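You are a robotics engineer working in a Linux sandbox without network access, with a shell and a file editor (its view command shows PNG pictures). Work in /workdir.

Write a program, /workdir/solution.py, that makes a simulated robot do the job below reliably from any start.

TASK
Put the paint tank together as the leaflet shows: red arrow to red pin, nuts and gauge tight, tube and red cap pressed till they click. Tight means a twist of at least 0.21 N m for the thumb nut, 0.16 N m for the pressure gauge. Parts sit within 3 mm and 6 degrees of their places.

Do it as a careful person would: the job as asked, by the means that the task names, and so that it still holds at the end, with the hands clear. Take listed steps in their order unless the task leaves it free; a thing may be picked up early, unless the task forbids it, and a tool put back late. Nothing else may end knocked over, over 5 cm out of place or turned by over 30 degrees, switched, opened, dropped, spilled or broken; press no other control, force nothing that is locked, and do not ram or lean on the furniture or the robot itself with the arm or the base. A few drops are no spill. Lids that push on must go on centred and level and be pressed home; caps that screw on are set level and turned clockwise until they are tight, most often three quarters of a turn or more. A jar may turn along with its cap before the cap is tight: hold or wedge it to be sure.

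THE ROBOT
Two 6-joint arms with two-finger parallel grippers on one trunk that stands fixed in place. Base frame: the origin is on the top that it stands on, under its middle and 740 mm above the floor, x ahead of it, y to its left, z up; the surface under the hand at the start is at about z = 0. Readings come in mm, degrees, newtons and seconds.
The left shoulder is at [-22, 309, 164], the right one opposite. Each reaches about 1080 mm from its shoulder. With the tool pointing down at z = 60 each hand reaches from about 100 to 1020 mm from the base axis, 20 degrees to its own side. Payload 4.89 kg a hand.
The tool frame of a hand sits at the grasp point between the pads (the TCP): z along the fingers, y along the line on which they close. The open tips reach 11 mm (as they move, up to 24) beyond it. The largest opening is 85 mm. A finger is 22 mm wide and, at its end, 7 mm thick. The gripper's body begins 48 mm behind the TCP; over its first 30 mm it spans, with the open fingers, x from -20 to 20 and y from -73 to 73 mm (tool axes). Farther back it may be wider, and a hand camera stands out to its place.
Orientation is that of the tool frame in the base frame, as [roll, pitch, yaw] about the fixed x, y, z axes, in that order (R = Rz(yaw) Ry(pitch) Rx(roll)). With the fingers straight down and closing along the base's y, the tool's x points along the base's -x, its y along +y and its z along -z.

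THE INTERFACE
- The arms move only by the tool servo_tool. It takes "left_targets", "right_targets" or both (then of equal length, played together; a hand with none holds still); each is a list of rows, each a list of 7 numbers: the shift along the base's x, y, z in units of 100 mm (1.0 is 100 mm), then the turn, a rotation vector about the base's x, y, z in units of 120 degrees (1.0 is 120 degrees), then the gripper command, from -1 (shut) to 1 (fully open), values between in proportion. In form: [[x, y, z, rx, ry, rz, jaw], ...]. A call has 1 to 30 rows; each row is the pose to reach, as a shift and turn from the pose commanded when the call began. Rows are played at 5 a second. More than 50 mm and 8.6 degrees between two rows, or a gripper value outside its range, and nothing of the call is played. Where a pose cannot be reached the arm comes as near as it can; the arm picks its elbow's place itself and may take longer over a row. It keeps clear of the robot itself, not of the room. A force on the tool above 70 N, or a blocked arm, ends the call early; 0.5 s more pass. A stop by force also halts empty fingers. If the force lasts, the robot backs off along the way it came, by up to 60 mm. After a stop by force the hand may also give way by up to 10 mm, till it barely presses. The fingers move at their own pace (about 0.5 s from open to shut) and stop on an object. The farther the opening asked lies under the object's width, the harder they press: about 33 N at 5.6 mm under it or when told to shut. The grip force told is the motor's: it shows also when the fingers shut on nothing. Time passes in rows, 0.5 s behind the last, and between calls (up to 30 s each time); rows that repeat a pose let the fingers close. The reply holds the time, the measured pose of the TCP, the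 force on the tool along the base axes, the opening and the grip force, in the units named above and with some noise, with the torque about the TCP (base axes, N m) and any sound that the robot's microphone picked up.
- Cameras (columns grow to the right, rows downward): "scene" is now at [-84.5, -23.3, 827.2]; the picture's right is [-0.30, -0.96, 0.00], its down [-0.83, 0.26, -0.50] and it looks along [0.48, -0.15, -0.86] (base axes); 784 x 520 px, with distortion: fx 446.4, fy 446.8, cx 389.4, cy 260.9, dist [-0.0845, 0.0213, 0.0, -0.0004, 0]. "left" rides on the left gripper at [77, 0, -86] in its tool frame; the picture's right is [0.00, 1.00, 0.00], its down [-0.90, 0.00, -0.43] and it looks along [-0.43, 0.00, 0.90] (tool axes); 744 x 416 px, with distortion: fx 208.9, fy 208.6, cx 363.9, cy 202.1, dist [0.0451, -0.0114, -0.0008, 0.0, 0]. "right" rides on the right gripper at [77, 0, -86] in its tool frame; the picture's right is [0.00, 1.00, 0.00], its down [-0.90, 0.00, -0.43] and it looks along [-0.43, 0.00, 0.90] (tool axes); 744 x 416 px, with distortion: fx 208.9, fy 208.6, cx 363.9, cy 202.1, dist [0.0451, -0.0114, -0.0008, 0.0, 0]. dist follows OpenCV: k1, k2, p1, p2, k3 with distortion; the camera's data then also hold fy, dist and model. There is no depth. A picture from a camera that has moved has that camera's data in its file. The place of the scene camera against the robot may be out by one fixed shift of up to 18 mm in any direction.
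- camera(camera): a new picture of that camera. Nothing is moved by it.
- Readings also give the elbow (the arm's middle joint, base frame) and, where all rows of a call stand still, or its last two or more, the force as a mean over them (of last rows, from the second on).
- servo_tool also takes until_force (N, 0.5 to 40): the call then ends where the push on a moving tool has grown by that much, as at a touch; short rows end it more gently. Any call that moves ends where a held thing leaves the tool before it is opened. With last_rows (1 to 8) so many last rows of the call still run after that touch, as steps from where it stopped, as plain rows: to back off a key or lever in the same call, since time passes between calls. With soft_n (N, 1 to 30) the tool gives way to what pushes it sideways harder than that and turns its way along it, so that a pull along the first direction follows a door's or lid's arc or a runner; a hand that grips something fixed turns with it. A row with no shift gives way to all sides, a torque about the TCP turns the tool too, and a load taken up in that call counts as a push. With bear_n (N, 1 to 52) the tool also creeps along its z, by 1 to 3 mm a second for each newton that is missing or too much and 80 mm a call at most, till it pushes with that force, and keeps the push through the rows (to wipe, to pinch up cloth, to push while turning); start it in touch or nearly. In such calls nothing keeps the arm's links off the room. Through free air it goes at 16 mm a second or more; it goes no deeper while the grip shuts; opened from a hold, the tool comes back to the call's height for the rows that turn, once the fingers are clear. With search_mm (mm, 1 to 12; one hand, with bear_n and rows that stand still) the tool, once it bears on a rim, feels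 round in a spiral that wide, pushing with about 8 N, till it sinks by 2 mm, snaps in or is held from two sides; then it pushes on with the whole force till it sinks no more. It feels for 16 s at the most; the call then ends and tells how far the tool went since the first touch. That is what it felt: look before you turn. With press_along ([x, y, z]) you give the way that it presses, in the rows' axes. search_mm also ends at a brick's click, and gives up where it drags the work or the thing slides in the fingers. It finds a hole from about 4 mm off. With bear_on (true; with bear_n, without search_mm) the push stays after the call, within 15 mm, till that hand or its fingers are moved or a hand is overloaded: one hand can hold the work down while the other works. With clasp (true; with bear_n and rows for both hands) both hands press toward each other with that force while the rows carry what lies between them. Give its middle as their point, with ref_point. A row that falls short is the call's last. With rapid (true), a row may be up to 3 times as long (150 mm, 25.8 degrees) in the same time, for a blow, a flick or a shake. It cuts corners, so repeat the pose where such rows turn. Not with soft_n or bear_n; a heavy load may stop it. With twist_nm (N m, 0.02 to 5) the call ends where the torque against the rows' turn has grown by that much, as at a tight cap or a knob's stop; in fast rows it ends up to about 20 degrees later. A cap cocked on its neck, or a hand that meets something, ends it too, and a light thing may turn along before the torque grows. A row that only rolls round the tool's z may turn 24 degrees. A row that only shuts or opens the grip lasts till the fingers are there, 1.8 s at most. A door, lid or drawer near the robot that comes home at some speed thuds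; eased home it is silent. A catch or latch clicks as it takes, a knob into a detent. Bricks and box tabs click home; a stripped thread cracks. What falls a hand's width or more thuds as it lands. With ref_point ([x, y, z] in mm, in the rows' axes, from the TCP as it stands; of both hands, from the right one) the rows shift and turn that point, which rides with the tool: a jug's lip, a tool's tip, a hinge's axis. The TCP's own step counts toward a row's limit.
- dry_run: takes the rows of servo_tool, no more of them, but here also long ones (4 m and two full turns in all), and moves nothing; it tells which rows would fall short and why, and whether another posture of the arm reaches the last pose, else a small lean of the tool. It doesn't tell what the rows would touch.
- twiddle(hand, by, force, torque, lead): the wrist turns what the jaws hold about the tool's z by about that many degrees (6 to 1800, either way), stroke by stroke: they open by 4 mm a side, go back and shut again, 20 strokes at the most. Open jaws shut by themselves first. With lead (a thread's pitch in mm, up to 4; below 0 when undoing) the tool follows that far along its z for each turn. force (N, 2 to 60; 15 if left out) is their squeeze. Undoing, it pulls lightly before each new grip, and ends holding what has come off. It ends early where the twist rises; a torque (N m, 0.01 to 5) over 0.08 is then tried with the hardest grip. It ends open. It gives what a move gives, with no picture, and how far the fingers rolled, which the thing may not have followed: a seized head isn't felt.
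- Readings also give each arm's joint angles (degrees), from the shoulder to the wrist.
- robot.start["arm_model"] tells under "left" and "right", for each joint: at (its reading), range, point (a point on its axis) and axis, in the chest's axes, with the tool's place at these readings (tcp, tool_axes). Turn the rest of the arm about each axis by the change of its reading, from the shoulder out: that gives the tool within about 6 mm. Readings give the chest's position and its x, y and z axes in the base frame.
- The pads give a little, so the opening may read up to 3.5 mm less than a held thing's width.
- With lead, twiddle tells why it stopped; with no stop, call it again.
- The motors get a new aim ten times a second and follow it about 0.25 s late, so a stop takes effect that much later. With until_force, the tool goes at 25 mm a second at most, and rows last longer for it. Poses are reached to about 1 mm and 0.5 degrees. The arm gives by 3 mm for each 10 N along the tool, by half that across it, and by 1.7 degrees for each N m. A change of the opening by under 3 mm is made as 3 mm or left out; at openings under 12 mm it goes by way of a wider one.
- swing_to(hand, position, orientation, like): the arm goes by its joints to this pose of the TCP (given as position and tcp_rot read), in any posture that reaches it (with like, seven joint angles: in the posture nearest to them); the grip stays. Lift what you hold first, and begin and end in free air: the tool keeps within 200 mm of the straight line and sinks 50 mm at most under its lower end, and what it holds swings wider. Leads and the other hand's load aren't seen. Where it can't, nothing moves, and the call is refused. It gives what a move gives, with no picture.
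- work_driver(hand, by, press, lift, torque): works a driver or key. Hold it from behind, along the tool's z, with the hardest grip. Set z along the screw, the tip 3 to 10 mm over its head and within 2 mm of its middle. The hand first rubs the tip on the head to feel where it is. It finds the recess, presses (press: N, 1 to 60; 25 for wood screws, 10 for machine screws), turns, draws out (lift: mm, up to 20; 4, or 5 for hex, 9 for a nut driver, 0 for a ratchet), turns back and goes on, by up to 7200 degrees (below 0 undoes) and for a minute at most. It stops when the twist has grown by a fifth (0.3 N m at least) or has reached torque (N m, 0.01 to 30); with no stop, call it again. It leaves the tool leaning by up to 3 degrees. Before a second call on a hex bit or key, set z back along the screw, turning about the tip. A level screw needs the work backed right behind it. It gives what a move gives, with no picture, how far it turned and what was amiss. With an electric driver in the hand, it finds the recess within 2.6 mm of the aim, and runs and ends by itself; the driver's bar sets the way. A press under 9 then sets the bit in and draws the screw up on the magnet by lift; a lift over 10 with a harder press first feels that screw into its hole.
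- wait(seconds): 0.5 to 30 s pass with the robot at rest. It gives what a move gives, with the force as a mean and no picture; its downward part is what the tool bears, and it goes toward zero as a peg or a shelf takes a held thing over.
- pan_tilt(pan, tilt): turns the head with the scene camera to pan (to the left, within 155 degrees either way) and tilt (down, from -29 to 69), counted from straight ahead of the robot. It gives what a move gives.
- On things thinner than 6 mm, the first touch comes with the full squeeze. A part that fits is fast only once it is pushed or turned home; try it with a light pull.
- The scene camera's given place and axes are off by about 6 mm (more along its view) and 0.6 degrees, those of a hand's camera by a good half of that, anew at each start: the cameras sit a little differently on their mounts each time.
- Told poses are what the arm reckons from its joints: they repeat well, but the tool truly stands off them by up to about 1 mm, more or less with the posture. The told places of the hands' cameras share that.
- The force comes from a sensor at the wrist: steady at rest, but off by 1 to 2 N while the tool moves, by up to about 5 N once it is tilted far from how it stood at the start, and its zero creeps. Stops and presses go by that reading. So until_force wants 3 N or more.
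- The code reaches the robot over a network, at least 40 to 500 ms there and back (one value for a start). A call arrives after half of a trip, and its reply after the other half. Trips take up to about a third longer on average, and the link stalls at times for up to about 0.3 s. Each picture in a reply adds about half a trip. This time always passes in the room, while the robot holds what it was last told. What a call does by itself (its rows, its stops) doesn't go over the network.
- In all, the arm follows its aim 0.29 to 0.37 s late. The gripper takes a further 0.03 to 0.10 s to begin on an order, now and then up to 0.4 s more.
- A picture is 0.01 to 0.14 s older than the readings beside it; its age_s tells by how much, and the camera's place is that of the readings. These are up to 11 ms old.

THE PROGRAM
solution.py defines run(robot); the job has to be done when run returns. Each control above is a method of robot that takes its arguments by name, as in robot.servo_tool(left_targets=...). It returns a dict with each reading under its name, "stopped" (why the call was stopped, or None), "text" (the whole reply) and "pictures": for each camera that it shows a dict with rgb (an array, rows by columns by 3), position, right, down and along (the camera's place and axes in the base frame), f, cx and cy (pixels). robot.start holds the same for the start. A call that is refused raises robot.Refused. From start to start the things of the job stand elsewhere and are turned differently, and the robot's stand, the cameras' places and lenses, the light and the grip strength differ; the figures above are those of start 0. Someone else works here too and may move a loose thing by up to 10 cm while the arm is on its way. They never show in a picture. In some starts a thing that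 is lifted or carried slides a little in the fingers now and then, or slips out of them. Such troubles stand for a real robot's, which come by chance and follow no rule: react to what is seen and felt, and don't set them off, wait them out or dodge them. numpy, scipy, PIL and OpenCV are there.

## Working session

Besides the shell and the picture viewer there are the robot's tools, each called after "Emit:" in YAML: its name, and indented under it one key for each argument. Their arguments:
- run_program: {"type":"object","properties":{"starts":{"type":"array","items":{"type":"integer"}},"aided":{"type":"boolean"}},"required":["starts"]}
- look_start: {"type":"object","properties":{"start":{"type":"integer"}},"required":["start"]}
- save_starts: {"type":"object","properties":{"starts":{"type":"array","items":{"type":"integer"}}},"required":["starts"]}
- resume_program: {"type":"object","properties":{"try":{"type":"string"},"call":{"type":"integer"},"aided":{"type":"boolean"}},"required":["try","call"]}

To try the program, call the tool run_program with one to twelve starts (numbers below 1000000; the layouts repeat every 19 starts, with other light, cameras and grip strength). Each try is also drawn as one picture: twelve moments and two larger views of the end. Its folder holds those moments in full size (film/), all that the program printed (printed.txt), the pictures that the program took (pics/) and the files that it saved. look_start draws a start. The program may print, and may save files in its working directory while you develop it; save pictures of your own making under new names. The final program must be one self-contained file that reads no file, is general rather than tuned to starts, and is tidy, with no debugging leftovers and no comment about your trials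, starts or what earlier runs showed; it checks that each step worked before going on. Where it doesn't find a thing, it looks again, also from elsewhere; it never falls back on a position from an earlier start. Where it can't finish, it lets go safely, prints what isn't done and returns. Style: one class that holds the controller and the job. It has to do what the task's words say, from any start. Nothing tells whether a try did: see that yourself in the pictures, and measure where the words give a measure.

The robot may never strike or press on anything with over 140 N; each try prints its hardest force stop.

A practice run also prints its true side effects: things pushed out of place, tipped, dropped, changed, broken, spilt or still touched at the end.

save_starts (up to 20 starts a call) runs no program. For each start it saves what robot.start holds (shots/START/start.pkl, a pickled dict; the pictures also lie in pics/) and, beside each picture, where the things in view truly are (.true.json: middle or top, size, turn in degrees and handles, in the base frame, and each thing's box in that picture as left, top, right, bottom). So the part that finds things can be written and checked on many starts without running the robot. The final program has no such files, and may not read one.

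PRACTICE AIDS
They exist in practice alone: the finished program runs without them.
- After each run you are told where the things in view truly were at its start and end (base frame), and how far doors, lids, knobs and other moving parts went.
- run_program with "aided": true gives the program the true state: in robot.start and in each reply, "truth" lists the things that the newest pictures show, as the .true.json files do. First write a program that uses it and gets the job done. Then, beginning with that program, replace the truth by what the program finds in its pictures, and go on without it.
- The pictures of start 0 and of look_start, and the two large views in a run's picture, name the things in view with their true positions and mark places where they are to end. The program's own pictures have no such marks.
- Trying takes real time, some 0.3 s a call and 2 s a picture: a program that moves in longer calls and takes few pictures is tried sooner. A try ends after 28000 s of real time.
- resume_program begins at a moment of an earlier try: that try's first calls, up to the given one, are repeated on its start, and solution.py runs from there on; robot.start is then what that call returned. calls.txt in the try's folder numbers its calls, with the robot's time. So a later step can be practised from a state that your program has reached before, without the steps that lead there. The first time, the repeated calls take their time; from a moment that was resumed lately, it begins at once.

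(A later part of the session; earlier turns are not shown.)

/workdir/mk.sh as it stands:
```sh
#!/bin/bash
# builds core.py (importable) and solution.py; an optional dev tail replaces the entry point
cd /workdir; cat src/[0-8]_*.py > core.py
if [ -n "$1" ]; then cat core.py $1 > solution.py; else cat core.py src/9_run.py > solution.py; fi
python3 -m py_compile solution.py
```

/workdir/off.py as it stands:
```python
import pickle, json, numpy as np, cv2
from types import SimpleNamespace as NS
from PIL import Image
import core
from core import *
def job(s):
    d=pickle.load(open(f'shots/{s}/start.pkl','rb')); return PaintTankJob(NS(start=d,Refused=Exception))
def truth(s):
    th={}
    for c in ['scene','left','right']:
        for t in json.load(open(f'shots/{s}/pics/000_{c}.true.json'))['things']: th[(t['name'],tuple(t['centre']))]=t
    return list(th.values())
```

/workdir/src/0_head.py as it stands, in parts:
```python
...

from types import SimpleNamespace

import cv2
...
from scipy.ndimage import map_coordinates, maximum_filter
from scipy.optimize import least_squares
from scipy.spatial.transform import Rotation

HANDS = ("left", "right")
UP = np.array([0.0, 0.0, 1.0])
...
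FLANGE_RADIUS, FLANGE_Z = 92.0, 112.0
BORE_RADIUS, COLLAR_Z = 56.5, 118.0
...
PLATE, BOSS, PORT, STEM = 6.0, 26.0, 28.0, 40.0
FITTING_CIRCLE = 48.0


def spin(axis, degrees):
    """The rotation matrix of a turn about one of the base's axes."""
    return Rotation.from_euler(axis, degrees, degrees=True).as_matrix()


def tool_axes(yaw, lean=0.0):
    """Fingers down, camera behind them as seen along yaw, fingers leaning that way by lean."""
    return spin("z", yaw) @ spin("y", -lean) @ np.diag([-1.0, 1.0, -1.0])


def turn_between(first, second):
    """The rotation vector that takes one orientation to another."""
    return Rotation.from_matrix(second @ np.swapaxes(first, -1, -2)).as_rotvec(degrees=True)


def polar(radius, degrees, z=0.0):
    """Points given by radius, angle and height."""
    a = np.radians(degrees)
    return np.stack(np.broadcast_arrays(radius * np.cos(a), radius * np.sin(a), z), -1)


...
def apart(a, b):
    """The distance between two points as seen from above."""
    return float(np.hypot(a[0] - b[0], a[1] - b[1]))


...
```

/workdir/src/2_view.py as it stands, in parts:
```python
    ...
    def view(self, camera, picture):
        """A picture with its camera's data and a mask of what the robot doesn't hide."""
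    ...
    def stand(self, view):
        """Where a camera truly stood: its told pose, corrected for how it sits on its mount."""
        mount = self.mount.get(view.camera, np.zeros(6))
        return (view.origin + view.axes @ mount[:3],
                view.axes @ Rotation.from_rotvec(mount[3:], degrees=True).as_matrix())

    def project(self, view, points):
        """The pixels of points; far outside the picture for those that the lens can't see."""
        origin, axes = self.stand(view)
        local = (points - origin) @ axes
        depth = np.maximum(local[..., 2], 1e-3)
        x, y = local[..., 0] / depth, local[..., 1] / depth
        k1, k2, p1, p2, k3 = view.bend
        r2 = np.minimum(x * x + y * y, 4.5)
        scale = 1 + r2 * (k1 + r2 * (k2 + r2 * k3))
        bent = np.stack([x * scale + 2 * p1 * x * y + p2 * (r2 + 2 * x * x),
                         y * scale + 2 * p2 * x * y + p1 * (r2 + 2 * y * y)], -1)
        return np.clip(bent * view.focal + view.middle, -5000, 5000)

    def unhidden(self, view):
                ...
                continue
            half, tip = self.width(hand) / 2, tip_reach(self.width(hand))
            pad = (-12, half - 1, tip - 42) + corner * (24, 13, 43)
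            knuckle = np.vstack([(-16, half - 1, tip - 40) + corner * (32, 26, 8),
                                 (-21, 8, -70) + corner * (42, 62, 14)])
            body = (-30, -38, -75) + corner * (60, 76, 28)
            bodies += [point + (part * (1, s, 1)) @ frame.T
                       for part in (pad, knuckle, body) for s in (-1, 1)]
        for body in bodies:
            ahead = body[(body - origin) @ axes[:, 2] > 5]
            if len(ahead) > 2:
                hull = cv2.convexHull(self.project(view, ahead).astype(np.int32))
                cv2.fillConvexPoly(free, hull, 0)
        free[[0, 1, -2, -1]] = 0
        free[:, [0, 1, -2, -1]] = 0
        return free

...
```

View /workdir/pics/a.png

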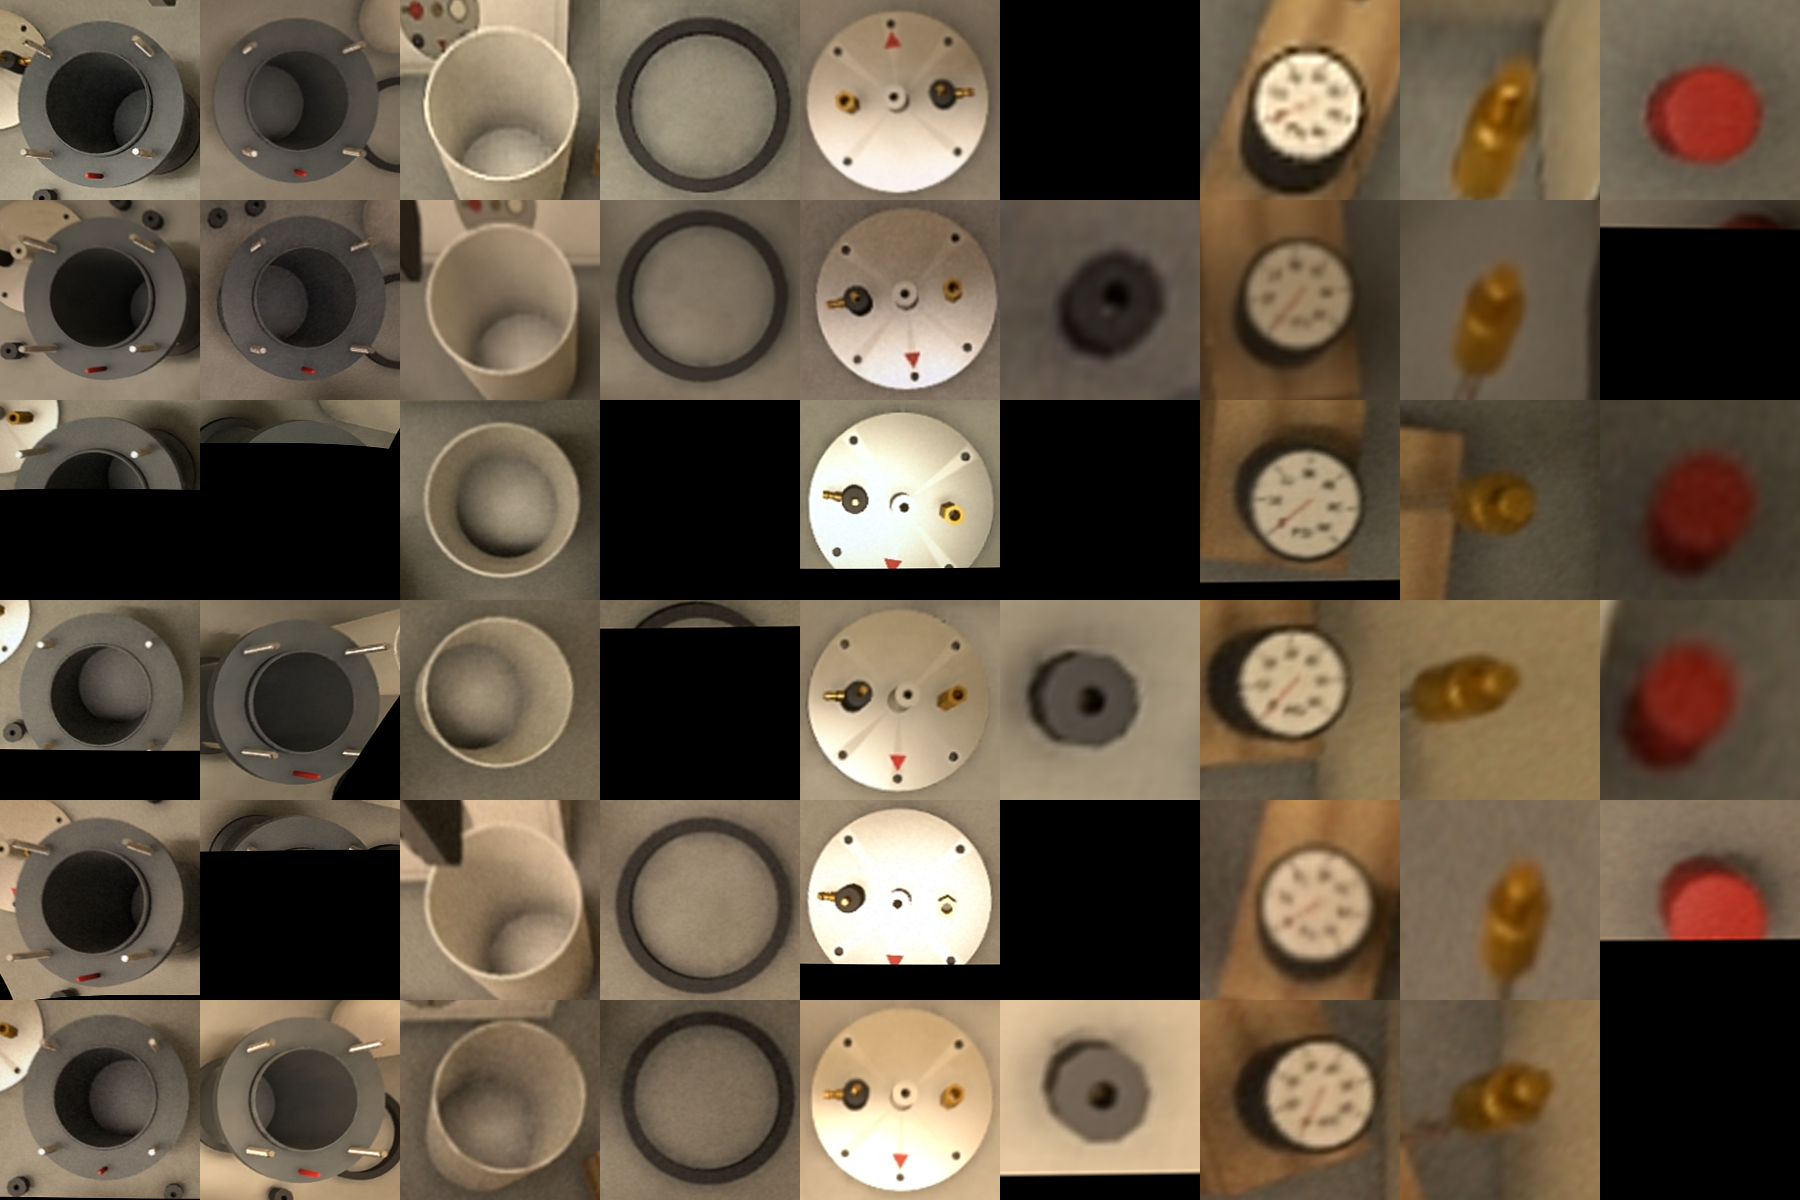

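```bash
cd /workdir; python3 - <<'EOF'
import re
h=open('src/0_head.py').read()
h=h.replace("from types import SimpleNamespace\n","from collections import namedtuple\nfrom types import SimpleNamespace\n")
h=h.replace("from scipy.optimize import least_squares\n","from scipy.optimize import least_squares\nfrom scipy.signal import fftconvolve\n")
h=h.replace("FITTING_CIRCLE = 48.0\n",'''FITTING_CIRCLE = 48.0
LEAFLET_WIDTH, LEAFLET_DEPTH, LEAFLET_HEIGHT, BACK_WALL = 420.0, 165.0, 265.0, 185.0

# What shows of a thing: circles and, where a foot is given, outlines of upright cylinders.
# The sign is 1 where the channel is higher outside, -1 where inside, 0 where it may be either.
Ring = namedtuple("Ring", "radius top sign channel foot out angle",
                  defaults=(0, "light", None, 0.0, 0.0))
RINGS = {
    "tank": [Ring(FLANGE_RADIUS, FLANGE_Z), Ring(BORE_RADIUS, COLLAR_Z)],
    "liner": [Ring(53.5, 102, -1), Ring(50.5, 102, 1)],
    "gasket": [Ring(70, 8, 1), Ring(58.5, 8, -1)],
    "cover": [Ring(FLANGE_RADIUS, PLATE, -1), Ring(4, BOSS, 1)],
    "nut": [Ring(13.7, 16, 1, foot=0), Ring(4, 16, 1)],
    "gauge": [Ring(18.5, 37, -1), Ring(21, 37, 1, foot=19)],
    "tube": [Ring(9, 140, -1, "warm", 120)],
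    "cap": [Ring(14, 20, -1, "red", 0)],
}
''')
open('src/0_head.py','w').write(h)
EOF
cat > src/3_match.py <<'EOF'
    # ------------------------------------------------------------------ finding shapes

    def slopes(self, view, channel, free, grid, z):
        """An image as seen from above at a height: its edge directions, and where it has data."""
        pixels = self.project(view, np.dstack([grid.real, grid.imag, np.full(grid.shape, z)]))
        pixels = pixels.astype(np.float32)
        image = cv2.remap(getattr(view, channel), pixels, None, cv2.INTER_LINEAR,
                          borderMode=cv2.BORDER_REPLICATE)
        seen = cv2.erode(cv2.remap(free, pixels, None, cv2.INTER_NEAREST), np.ones((3, 3)))
        along_x, along_y = np.gradient(cv2.GaussianBlur(image, (0, 0), 0.8))
        slope = along_x + 1j * along_y
        faint = 0.02 if channel == "light" else 0.08
        return seen * slope / np.sqrt(np.abs(slope) ** 2 + faint ** 2), seen

    def scan(self, view, rings, middle, span, behind=()):
        """Places round a point where concentric rings show, the best first, with their scores."""
        widest = max(ring.radius for ring in rings)
        pitch = 2.0 if widest > 30 else 1.4
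        steps = np.arange(-span - widest, span + widest, pitch)
        grid = (middle[0] + steps)[:, None] + 1j * (middle[1] + steps)
        away = grid - complex(*view.origin[:2])
        free = self.unshaded(view, behind)
        score = shown = 0.0
        for ring in rings:
            near = np.arange(-int(ring.radius / pitch) - 1, int(ring.radius / pitch) + 2) * pitch
            offset = near[:, None] + 1j * near
            band = np.maximum(1 - np.abs(np.abs(offset) - ring.radius) / pitch, 0)
            band /= band.sum() * len(rings)
            outward = -np.exp(1j * np.angle(offset))
            field, seen = self.slopes(view, ring.channel, free, grid, middle[2] + ring.top)
            if ring.foot is not None:
                low, _ = self.slopes(view, ring.channel, free, grid, middle[2] + ring.foot)
                field = (field * (ring.sign * (field * away.conj()).real > 0)
                         + low * (ring.sign * (low * away.conj()).real <= 0))
            field, outward = (ring.sign * field, outward) if ring.sign else (field ** 2, outward ** 2)
            score = score + fftconvolve(field, band * outward.conj(), "same").real
            shown = shown + fftconvolve(seen, band, "same")
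        score = score / np.maximum(shown, 0.6)
        peaks = (score == maximum_filter(score, int(min(widest, 20)))) & (score > 0.2)
        peaks &= np.abs(grid - complex(*middle[:2])) < span * 1.3
        order = np.argsort(-score[peaks])[:12]
        return [(np.array([g.real, g.imag, middle[2]]), s)
                for g, s in zip(grid[peaks][order], score[peaks][order])]

    def unshaded(self, view, things):
        """A view's free pixels less those that the given things cover."""
        free = view.free.copy()
        for thing in things:
            for out, angle, radius, foot, top in thing.bulk:
                rim = thing.place + polar(out, thing.yaw + angle) + polar(radius, np.arange(0, 360, 15))
                self.cover_up(view, free, np.vstack([rim + foot * UP, rim + top * UP]))
        return free

    def cover_up(self, view, mask, corners):
        """Clears the pixels of a mask that a convex body covers."""
        ahead = corners[(corners - view.origin) @ view.axes[:, 2] > 5]
        if len(ahead) > 2:
            cv2.fillConvexPoly(mask, cv2.convexHull(self.project(view, ahead).astype(np.int32)), 0)

EOF
python3 - <<'EOF'
s=open('/workdir/src/2_view.py').read()
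s=s.replace("""        for body in bodies:
            ahead = body[(body - origin) @ axes[:, 2] > 5]
            if len(ahead) > 2:
                hull = cv2.convexHull(self.project(view, ahead).astype(np.int32))
                cv2.fillConvexPoly(free, hull, 0)
""","""        for body in bodies:
            self.cover_up(view, free, body)
""").replace("        origin, axes = self.stand(view)\n        corner","        corner")
open('/workdir/src/2_view.py','w').write(s)
EOF
./mk.sh; cat > t_scan.py <<'EOF'
from off import *
import sys,time
names={'tank':'paint tank','liner':'liner','gasket':'gasket','cover':'cover','nut':'nut','gauge':'gauge','tube':'tube','cap':'cap'}
for kind in sys.argv[1:]:
    print('==',kind); t0=time.time()
    for s in range(19):
        J=job(s); T=truth(s); tank=[t for t in T if 'paint tank' in t['name']][0]['centre']; line='%2d'%s
        tr=[t for t in T if names[kind] in t['name']]
        if not tr: continue
        for cam in ('left','right','scene'):
            v=J.view(cam,J.reply['pictures'][cam])
            mid=np.array([310 if kind in('nut','cap') else 380,tank[1],tr[0]['foot_top_z'][0]])
            c=J.scan(v,RINGS[kind],mid,420 if kind!='tank' else 600)
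            tol=14 if cam!='scene' else 35
            good=[(sc,min(apart(p,t['centre']) for t in tr)) for p,sc in c if min(apart(p,t['centre']) for t in tr)<tol]
            bad=[(sc,p) for p,sc in c if min(apart(p,t['centre']) for t in tr)>=tol and p[0]<545]
            line+=' | %-32s bad %-18s'%(' '.join('%.2f(%.0f)'%g for g in good[:len(tr)]), '%.2f %d,%d'%(bad[0][0],*bad[0][1][:2]) if bad else '') if kind=='nut' else ' | %-9s bad %-15s'%(' '.join('%.2f(%.0f)'%g for g in good[:len(tr)]), '%.2f %d,%d'%(bad[0][0],*bad[0][1][:2]) if bad else '')
        print(line)
    print(time.time()-t0)
EOF
python3 t_scan.py tank liner gasket cover
```

```text
== tank
 0 | 0.80(8)   bad 0.38 300,-247   | 0.85(6)   bad 0.39 276,-355   | 0.83(10)  bad 0.54 244,-305  
 1 |           bad 0.43 418,199    | 0.81(2)   bad 0.42 316,-349   | 0.78(10)  bad 0.51 270,-293  
 2 | 0.77(2)   bad 0.43 304,-353   | 0.74(10)  bad 0.37 334,-287   | 0.77(3)   bad 0.47 236,-357  
 3 |           bad 0.48 426,207    | 0.85(6)   bad 0.42 262,-357   | 0.82(3)   bad 0.48 226,-295  
 4 | 0.75(10)  bad 0.41 276,-301   | 0.86(6)   bad 0.44 318,-185   | 0.79(18)  bad 0.51 192,-349  
 5 |           bad 0.47 424,55     | 0.58(2)   bad 0.39 350,-379   | 0.73(18)  bad 0.41 304,57    
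 6 | 0.82(4)   bad 0.39 356,-29    | 0.76(6)   bad 0.46 342,-481   |           bad 0.42 322,-33   
 7 | 0.78(2)   bad 0.52 264,-285   | 0.67(4)   bad 0.39 468,-333   | 0.75(8)   bad 0.46 324,229   
 8 | 0.82(6)   bad 0.41 334,-307   | 0.84(4)   bad 0.45 182,-585   | 0.73(3)   bad 0.38 318,55    
 9 |           bad 0.46 424,239    | 0.84(3)   bad 0.40 288,-371   | 0.77(6)   bad 0.53 238,-301  
10 | 0.77(10)  bad 0.39 370,233    | 0.80(10)  bad 0.50 254,-375   | 0.74(17)  bad 0.45 328,249   
11 | 0.80(8)   bad 0.40 338,-393   | 0.67(2)   bad 0.46 348,-475   |           bad 0.55 154,-575  
12 |           bad 0.44 420,225    | 0.82(6)   bad 0.43 332,-187   | 0.82(6)   bad 0.46 286,-131  
13 | 0.77(2)   bad 0.39 356,41     | 0.83(6)   bad 0.49 298,-519   | 0.73(16)  bad 0.43 282,-331  
14 |           bad 0.47 420,69     | 0.85(9)   bad 0.44 312,-379   | 0.56(16)  bad 0.42 318,73    
15 | 0.76(8)   bad 0.37 364,-5     | 0.74(3)   bad 0.47 344,-477   |           bad 0.42 296,-25   
16 |           bad 0.47 424,215    | 0.85(4)   bad 0.40 320,-185   | 0.80(7)   bad 0.46 172,-301  
17 | 0.74(7)   bad 0.40 274,-247   | 0.85(4)   bad 0.50 288,-347   | 0.78(11)  bad 0.49 232,-289  
18 | 0.78(4)   bad 0.44 336,-105   | 0.86(3)   bad 0.42 334,-197   | 0.80(6)   bad 0.53 204,-315  
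8.227626085281372
== liner
 0 | 0.47(8)   bad                 | 0.60(4)   bad 0.20 382,253    | 0.52(10)  bad 0.20 524,-244  
 1 | 0.55(11)  bad                 | 0.59(2)   bad                 | 0.46(9)   bad                
 2 | 0.56(1)   bad                 | 0.44(2)   bad                 | 0.44(4)   bad                
 3 | 0.49(5)   bad                 | 0.62(4)   bad 0.20 324,-140   | 0.47(6)   bad                
 4 | 0.39(12)  bad                 | 0.59(7)   bad                 | 0.37(22)  bad                
 5 | 0.34(10)  bad                 | 0.68(2)   bad 0.29 350,-390   |           bad 0.22 258,-304  
 6 | 0.48(6)   bad 0.23 326,-452   | 0.46(5)   bad                 |           bad                
 7 | 0.56(1)   bad                 | 0.65(2)   bad 0.31 348,-202   | 0.45(9)   bad                
 8 | 0.67(6)   bad 0.24 324,-354   | 0.44(7)   bad                 | 0.42(3)   bad                
 9 | 0.70(1)   bad 0.20 362,-102   | 0.53(3)   bad 0.21 538,-124   | 0.48(11)  bad                
10 |           bad 0.51 460,-368   | 0.46(4)   bad                 | 0.30(20)  bad                
11 | 0.47(10)  bad                 | 0.69(2)   bad                 |           bad                
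12 | 0.55(3)   bad                 | 0.42(2)   bad                 | 0.35(11)  bad                
13 | 0.60(4)   bad 0.22 544,-234   | 0.57(4)   bad                 | 0.38(17)  bad                
14 |           bad                 | 0.59(6)   bad                 |           bad                
15 | 0.33(11)  bad                 | 0.52(4)   bad                 |           bad                
16 | 0.67(5)   bad                 | 0.55(3)   bad                 | 0.57(8)   bad                
17 | 0.58(8)   bad                 | 0.59(4)   bad                 | 0.38(11)  bad                
18 | 0.47(8)   bad                 | 0.65(2)   bad                 | 0.50(9)   bad                
3.761652946472168
== gasket
 0 | 0.67(11)  bad 0.42 334,-191   | 0.99(7)   bad 0.38 400,277    | 0.95(11)  bad 0.45 314,-141  
 1 | 0.28(12)  bad 0.64 400,281    | 0.99(4)   bad 0.42 330,-149   | 0.99(7)   bad 0.44 340,-153  
 2 | 0.64(7)   bad 0.47 340,-305   | 0.98(6)   bad 0.51 406,169    | 0.60(3)   bad 0.39 328,-259  
 3 |           bad 0.62 406,285    | 0.99(6)   bad 0.38 402,281    | 0.92(6)   bad 0.42 322,-141  
 4 |           bad 0.71 244,-399   | 0.74(4)   bad 0.51 326,-153   | 0.98(22)  bad 0.42 328,-135  
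 5 |           bad 0.55 406,85     |           bad 0.48 334,-357   | 0.64(18)  bad 0.48 308,-333  
 6 |           bad 0.57 332,-579   |           bad 0.41 406,-23    |           bad 0.34 62,-415   
 7 | 0.96(2)   bad 0.42 334,-191   | 0.36(9)   bad 0.48 334,-159   | 0.80(10)  bad 0.40 332,-143  
 8 |           bad 0.40 506,-809   | 0.98(8)   bad 0.46 322,-345   | 0.63(7)   bad 0.36 326,-357  
 9 |           bad 0.46 410,287    | 0.99(6)   bad 0.38 324,-141   | 0.95(9)   bad 0.43 320,-137  
10 | 0.53(13)  bad 0.46 326,-149   | 0.99(7)   bad 0.45 326,-157   | 0.86(20)  bad 0.40 342,-141  
11 |           bad 0.55 314,-557   |           bad 0.45 302,-423   | 0.83(30)  bad 0.37 50,-393   
12 |           bad 0.51 406,279    | 0.94(4)   bad 0.49 404,271    | 0.92(7)   bad 0.41 324,-147  
13 | 0.44(3)   bad 0.39 408,81     | 0.99(6)   bad 0.41 408,73     |           bad 0.48 314,-337  
14 |           bad 0.60 404,85     | 0.52(5)   bad 0.51 398,91     |           bad 0.56 332,-323  
15 |           bad 0.61 334,-583   |           bad 0.49 304,-435   |           bad 0.38 384,-11   
16 |           bad 0.62 406,285    | 0.99(6)   bad 0.41 328,-153   | 0.95(9)   bad 0.41 324,-153  
17 | 0.67(6)   bad 0.43 326,-197   | 0.99(8)   bad 0.50 334,-155   | 0.88(10)  bad 0.40 336,-147  
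18 | 0.50(11)  bad 0.50 332,-135   | 0.81(2)   bad 0.52 328,-149   | 0.99(9)   bad 0.38 326,-151  
4.174466848373413
== cover
 0 | 0.98(4)   bad 0.62 222,17     | 0.86(9)   bad 0.58 274,113    | 0.96(10)  bad 0.55 268,127   
 1 |           bad 0.67 446,323    | 0.79(1)   bad 0.66 204,-115   | 0.86(13)  bad 0.55 298,95    
 2 | 0.98(7)   bad 0.69 536,-739   | 0.68(9)   bad 0.61 268,-27    | 0.95(3)   bad 0.68 -94,-351  
 3 | 0.99(4)   bad 0.75 380,121    | 0.59(5)   bad 0.60 372,317    | 0.87(4)   bad 0.57 432,31    
 4 | 0.98(2)   bad 0.64 296,335    | 0.86(5)   bad 0.66 452,313    | 0.93(20)  bad 0.57 320,123   
 5 | 0.99(4)   bad 0.63 412,-167   | 0.82(4)   bad 0.68 378,-75    | 0.74(18)  bad 0.59 444,-457  
 6 | 0.85(3)   bad 0.63 260,-287   | 0.89(6)   bad 0.70 268,-305   | 0.83(8)   bad 0.60 286,-245  
 7 | 0.97(2)   bad 0.62 374,123    | 0.85(5)   bad 0.62 378,103    | 0.94(11)  bad 0.61 238,-305  
 8 | 0.99(5)   bad 0.67 298,133    | 0.65(7)   bad 0.63 446,125    | 0.92(4)   bad 0.67 -102,-107 
 9 | 0.99(0)   bad 0.64 366,145    | 0.63(2)   bad 0.60 356,119    | 0.83(7)   bad 0.56 452,139   
10 | 0.99(7)   bad 0.66 290,115    | 0.78(13)  bad 0.60 390,119    | 0.91(16)  bad 0.60 360,145   
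11 | 0.90(6)   bad 0.65 378,-165   | 0.96(2)   bad 0.66 302,25     | 0.80(21)  bad 0.65 292,-289  
12 | 0.97(4)   bad 0.73 382,121    | 0.64(8)   bad 0.68 310,103    | 0.75(9)   bad 0.58 360,133   
13 | 0.96(1)   bad 0.66 204,-187   | 0.91(9)   bad 0.71 206,-201   | 0.84(13)  bad 0.55 246,-303  
14 | 0.98(7)   bad 0.65 412,-159   | 0.70(12)  bad 0.57 410,-147   | 0.71(14)  bad 0.68 170,-585  
15 | 0.86(2)   bad 0.70 206,-467   | 0.97(8)   bad 0.74 316,-263   | 0.76(26)  bad 0.55 112,-213  
16 | 0.99(3)   bad 0.65 400,125    | 0.61(6)   bad 0.63 408,121    | 0.88(6)   bad 0.58 446,341   
17 | 0.98(5)   bad 0.63 368,127    | 0.86(4)   bad 0.68 250,37     | 0.88(9)   bad 0.60 20,-363   
18 | 0.98(2)   bad 0.67 362,129    | 0.84(6)   bad 0.65 452,325    | 0.94(6)   bad 0.62 344,131   
4.508500337600708
```

```bash
cd /workdir; python3 t_scan.py nut gauge tube cap
```

```text
== nut
 0 | 0.97(2) 0.95(3) 0.94(2)          bad 0.79 412,152       | 0.92(9) 0.92(8) 0.86(5)          bad 0.83 419,62        | 1.00(10) 0.99(10) 0.99(10) 0.89(9) bad 0.95 408,149      
 1 | 1.02(11) 0.98(11)                bad 0.72 367,129       | 0.98(2) 0.96(3) 0.95(2)          bad 0.86 374,154       | 1.03(13) 1.02(12) 0.91(12)       bad 0.98 392,51       
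 2 | 1.04(4) 1.02(6) 1.01(5) 0.95(7)  bad 0.82 412,5         | 0.99(3) 0.95(5) 0.95(12)         bad 0.86 413,19        | 1.07(3) 1.06(4) 1.04(5)          bad 0.91 427,-78      
 3 | 1.01(5)                          bad 0.92 429,121       | 0.95(7) 0.93(6) 0.91(7)          bad 0.80 433,135       | 1.01(2) 1.01(2) 0.98(3) 0.84(3)  bad 0.97 437,30       
 4 | 1.07(6) 1.03(6)                  bad 0.70 411,149       | 1.02(7) 0.97(8)                  bad 0.86 405,164       | 0.98(19) 0.95(19) 0.95(19) 0.69(22) bad 0.95 416,82       
 5 | 0.98(5)                          bad 0.75 409,-169      | 0.98(1)                          bad 0.81 430,-52       | 1.03(16) 1.02(18) 1.00(16) 0.98(15) bad 0.95 405,-164     
 6 | 0.99(4) 0.99(4) 0.98(3) 0.76(5)  bad 0.90 437,-180      | 0.99(10) 0.97(9) 0.95(8)         bad 0.92 440,-174      | 1.03(9) 1.00(10) 0.76(12)        bad 0.96 447,-280     
 7 | 1.06(2) 0.96(3) 0.95(3)          bad 0.83 434,122       | 0.98(5)                          bad 0.88 430,132       | 1.03(12) 1.03(10) 1.00(12) 0.97(14) bad 0.93 448,24       
 8 | 0.95(3)                          bad 0.74 437,-168      |                                  bad 0.86 423,-49       | 1.01(4) 1.01(4) 0.96(2) 0.77(2)  bad 0.94 439,-165     
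 9 | 1.04(1)                          bad 0.83 415,136       | 0.96(2)                          bad 0.86 418,154       | 1.01(7) 0.99(3) 0.94(4) 0.93(2)  bad 0.92 408,45       
10 | 1.02(12) 0.98(10)                bad 0.74 341,129       | 1.05(8) 1.05(10)                 bad 0.77 342,132       | 1.01(17) 1.01(17) 1.00(21) 0.78(19) bad 0.98 392,54       
11 | 1.03(7) 1.02(8)                  bad 0.84 430,-276      | 1.01(1)                          bad 0.86 432,-170      | 1.03(20) 1.01(18)                bad 1.00 426,-261     
12 |                                  bad 0.82 432,117       | 0.96(9) 0.95(9)                  bad 0.88 433,128       | 1.03(8) 1.03(8) 1.01(7) 1.01(6)  bad 0.98 434,35       
13 | 0.98(2) 0.98(2) 0.96(2)          bad 0.83 429,-179      | 0.98(11) 0.97(10) 0.93(9)        bad 0.85 427,-176      | 1.04(10) 1.00(12) 0.99(9)        bad 0.95 416,-179     
14 | 1.01(5)                          bad 0.81 411,-162      | 0.99(9)                          bad 0.87 415,-38       | 1.08(16) 1.00(12) 1.00(11)       bad 0.94 427,-144     
15 | 0.98(7) 0.96(6) 0.68(10)         bad 0.88 376,-252      | 0.97(4)                          bad 0.87 374,-142      | 1.02(20)                         bad 0.94 362,-153     
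16 | 0.94(3)                          bad 0.96 398,126       | 1.02(6) 0.99(6) 0.93(9) 0.92(6)  bad 0.85 118,-385      | 0.99(7) 0.98(6) 0.97(7)          bad 0.93 404,129      
17 | 0.99(6) 0.95(5) 0.95(6)          bad 0.91 429,122       | 0.93(6) 0.92(7)                  bad 0.90 436,129       | 1.05(9) 1.04(10) 1.03(9) 1.03(9) bad 0.96 446,34       
18 | 1.05(3) 0.93(7)                  bad 0.77 280,-167      | 1.02(2)                          bad 0.90 455,83        | 1.00(6) 0.97(6) 0.97(5) 0.82(2)  bad 0.92 364,79       
7.26160740852356
== gauge
 0 | 0.49(7)   bad 0.30 542,-419   | 0.62(5)   bad 0.41 535,-101   | 0.69(14)  bad 0.37 532,-69   
 1 | 0.80(11)  bad 0.39 385,-125   | 0.68(3)   bad 0.33 213,-135   | 0.61(6)   bad 0.33 295,231   
 2 | 0.73(2)   bad 0.32 427,111    | 0.66(3)   bad 0.33 176,-203   | 0.62(4)   bad 0.39 361,-533  
 3 | 0.49(7)   bad 0.35 449,207    | 0.63(7)   bad 0.45 533,-98    | 0.74(9)   bad 0.37 538,-63   
 4 |           bad 0.65 400,-462   | 0.71(5)   bad 0.41 316,162    | 0.66(22)  bad 0.38 350,-423  
 5 |           bad 0.34 449,32     | 0.63(1)   bad 0.47 441,-28    |           bad 0.36 102,-556  
 6 |           bad 0.37 252,-457   | 0.64(7)   bad 0.35 255,-674   |           bad 0.32 46,-352   
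 7 | 0.63(5)   bad 0.31 421,213    | 0.60(0)   bad 0.53 438,164    | 0.62(6)   bad 0.38 420,-425  
 8 | 0.36(10)  bad 0.29 286,80     | 0.36(11)  bad 0.37 141,-679   | 0.65(7)   bad 0.43 406,-599  
 9 | 0.55(5)   bad 0.34 377,-84    | 0.57(7)   bad 0.50 423,148    | 0.66(10)  bad 0.36 385,-409  
10 |           bad 0.59 449,-502   | 0.65(4)   bad 0.43 190,-489   | 0.60(18)  bad 0.44 119,-271  
11 |           bad 0.89 505,-748   | 0.66(3)   bad 0.35 441,-216   |           bad 0.35 139,-274  
12 | 0.76(4)   bad 0.41 532,-411   | 0.68(4)   bad 0.38 318,144    | 0.56(12)  bad 0.34 276,230   
13 |           bad 0.32 256,-346   | 0.64(5)   bad 0.35 431,-123   | 0.68(17)  bad 0.35 17,-354   
14 |           bad 0.37 389,-293   | 0.57(5)   bad 0.33 265,-564   |           bad 0.37 178,-289  
15 |           bad 0.38 255,-460   | 0.57(10)  bad 0.39 283,-19    |           bad 0.38 119,-277  
16 | 0.64(8)   bad 0.37 448,211    | 0.64(4)   bad 0.42 542,-105   | 0.62(7)   bad 0.37 357,-432  
17 | 0.65(7)   bad 0.32 172,109    | 0.68(3)   bad 0.34 319,157    | 0.55(6)   bad 0.34 430,-413  
18 | 0.59(9)   bad 0.35 273,-138   | 0.63(3)   bad 0.35 433,284    | 0.68(11)  bad 0.44 456,-419  
7.631113052368164
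== tube
 0 | 1.01(7)   bad 0.53 386,116    | 1.33(3)   bad 0.54 355,-2     |           bad 0.96 334,123   
 1 |           bad 0.58 394,22     | 1.17(3)   bad 0.64 362,-63    | 1.07(10)  bad 0.87 320,40    
 2 | 1.09(2)   bad 0.54 394,-84    | 1.12(3)   bad 0.50 356,-560   |           bad 0.88 349,-72   
 3 | 0.98(3)   bad 0.37 516,-312   | 1.08(5)   bad 0.45 375,-74    |           bad 0.87 361,22    
 4 | 1.04(11)  bad 0.51 407,58     | 1.18(6)   bad 0.56 394,-56    | 1.13(19)  bad 0.94 340,65    
 5 |           bad 0.50 431,-137   | 1.08(3)   bad 0.52 418,-274   |           bad 0.82 330,-146  
 6 |           bad 0.64 400,-209   | 1.04(5)   bad 0.61 425,-336   |           bad 0.95 363,-248  
 7 | 1.07(8)   bad 0.50 404,18     | 1.10(1)   bad 0.63 428,-88    | 1.11(7)   bad 0.83 368,15    
 8 | 1.18(13)  bad 0.55 424,-144   |           bad 0.48 368,-253   |           bad 0.93 355,-146  
 9 |           bad 0.56 435,109    | 1.10(7)   bad 0.46 382,-415   | 0.46(9)   bad 0.90 334,34    
10 |           bad 1.10 522,-506   | 1.14(3)   bad 0.56 334,-16    | 1.00(17)  bad 0.82 295,120   
11 | 0.27(9)   bad 0.56 421,-225   | 1.24(4)   bad 0.61 429,-346   |           bad 0.95 348,-228  
12 | 0.99(3)   bad 0.61 447,85     | 1.39(2)   bad 0.52 407,-89    | 1.02(9)   bad 0.88 354,23    
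13 |           bad 0.52 393,-144   | 1.08(8)   bad 0.64 400,-251   | 1.09(15)  bad 0.94 337,-158  
14 |           bad 0.53 432,-120   | 1.07(4)   bad 0.59 396,-268   |           bad 0.85 348,-130  
15 |           bad 0.55 358,-193   | 1.14(9)   bad 0.66 382,-309   |           bad 0.91 286,-218  
16 |           bad 0.55 408,-337   | 0.94(8)   bad 0.49 348,-455   | 1.09(5)   bad 0.93 344,27    
17 | 1.10(5)   bad 0.55 415,-355   | 1.19(7)   bad 0.58 412,-74    | 1.04(9)   bad 0.79 366,26    
18 | 1.03(5)   bad 0.42 449,69     | 1.40(5)   bad 0.52 363,-33    | 1.17(4)   bad 0.93 296,65    
4.977373838424683
== cap
 0 | 1.15(5)   bad 0.51 300,244    | 1.05(5)   bad 0.51 452,249    | 1.13(8)   bad 0.52 454,239   
 1 |           bad 0.35 442,234    |           bad 0.51 301,269    |           bad 0.54 477,242   
 2 | 0.47(6)   bad 0.48 458,132    | 0.23(7)   bad 0.52 459,146    |           bad 0.49 462,142   
 3 |           bad 0.36 451,241    | 0.95(7)   bad 0.48 454,253    | 0.98(3)   bad 0.50 459,241   
 4 | 0.33(7)   bad 0.47 298,242    | 1.03(6)   bad 0.63 300,237    | 0.73(18)  bad 0.52 463,260   
 5 |           bad 0.37 451,38     | 1.07(4)   bad 0.64 456,60     |           bad 0.47 442,38    
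 6 |           bad 0.43 216,-582   | 1.08(4)   bad 0.52 458,-61    |           bad 0.48 315,-74   
 7 | 1.15(5)   bad 0.51 302,239    | 1.00(1)   bad 0.75 452,251    | 1.12(13)  bad 0.49 470,231   
 8 | 1.17(9)   bad 0.44 300,35     | 1.13(4)   bad 0.50 456,55     | 0.91(8)   bad 0.51 459,32    
 9 |           bad 0.36 414,139    | 1.03(8)   bad 0.64 454,245    | 0.95(6)   bad 0.55 455,239   
10 |           bad 0.47 293,237    | 1.10(4)   bad 0.52 298,228    |           bad 0.52 473,252   
11 | 0.66(11)  bad 0.41 302,-58    | 1.09(2)   bad 0.49 456,-55    |           bad 0.50 301,-48   
12 |           bad 0.35 452,237    | 1.07(1)   bad 0.57 307,232    | 1.08(6)   bad 0.51 455,248   
14 | 1.12(7)   bad 0.38 449,37     | 1.06(6)   bad 0.62 449,79     | 0.96(19)  bad 0.50 461,49    
15 | 1.11(11)  bad 0.74 220,-589   | 1.14(6)   bad 0.48 447,-55    |           bad 0.50 286,-62   
16 |           bad 0.39 398,127    | 1.17(8)   bad 0.50 461,239    | 1.12(3)   bad 0.48 456,242   
17 | 1.15(6)   bad 0.50 294,242    | 1.03(7)   bad 0.50 301,234    | 1.07(10)  bad 0.51 468,244   
18 | 0.92(4)   bad 0.45 301,239    | 1.26(6)   bad 0.58 293,256    | 1.05(2)   bad 0.53 458,242   
4.884469985961914
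```

```bash
cd /workdir; cat > t_leaf.py <<'EOF'
from off import *
out=[]
for s,cam in ((0,'left'),(5,'left'),(5,'right'),(2,'scene'),(6,'right'),(12,'right')):
    J=job(s); T=truth(s); t=[t for t in T if t['name']=='leaflet'][0]
    v=J.view(cam,J.reply['pictures'][cam]); im=J.reply['pictures'][cam]['rgb'].copy()
    R=spin('z',t['yaw']+90); o=np.array([*t['centre'][:2],0])+R@[-96.5,0,0]
    c=np.array([(0,-210,3),(0,210,3),(175,210,265),(175,-210,265),(0,-210,3)])
    P=np.vstack([np.linspace(a,b,30) for a,b in zip(c,c[1:])])@R.T+o
    tank=[t for t in T if 'paint tank' in t['name']][0]['centre']
    P=np.vstack([P,np.linspace((0,tank[1]-415,0),(737,tank[1]-415,0),40),np.linspace((737,tank[1]+615,0),(737,tank[1]-415,0),40)])
    for u in J.project(v,P): cv2.circle(im,(int(round(u[0])),int(round(u[1]))),1,(0,255,0),-1)
    out.append(im[:416,:744])
Image.fromarray(np.vstack([np.hstack(out[i:i+2]) for i in (0,2,4)])).save('pics/a.png')
EOF
python3 t_leaf.py
```

```text
(no output)
```

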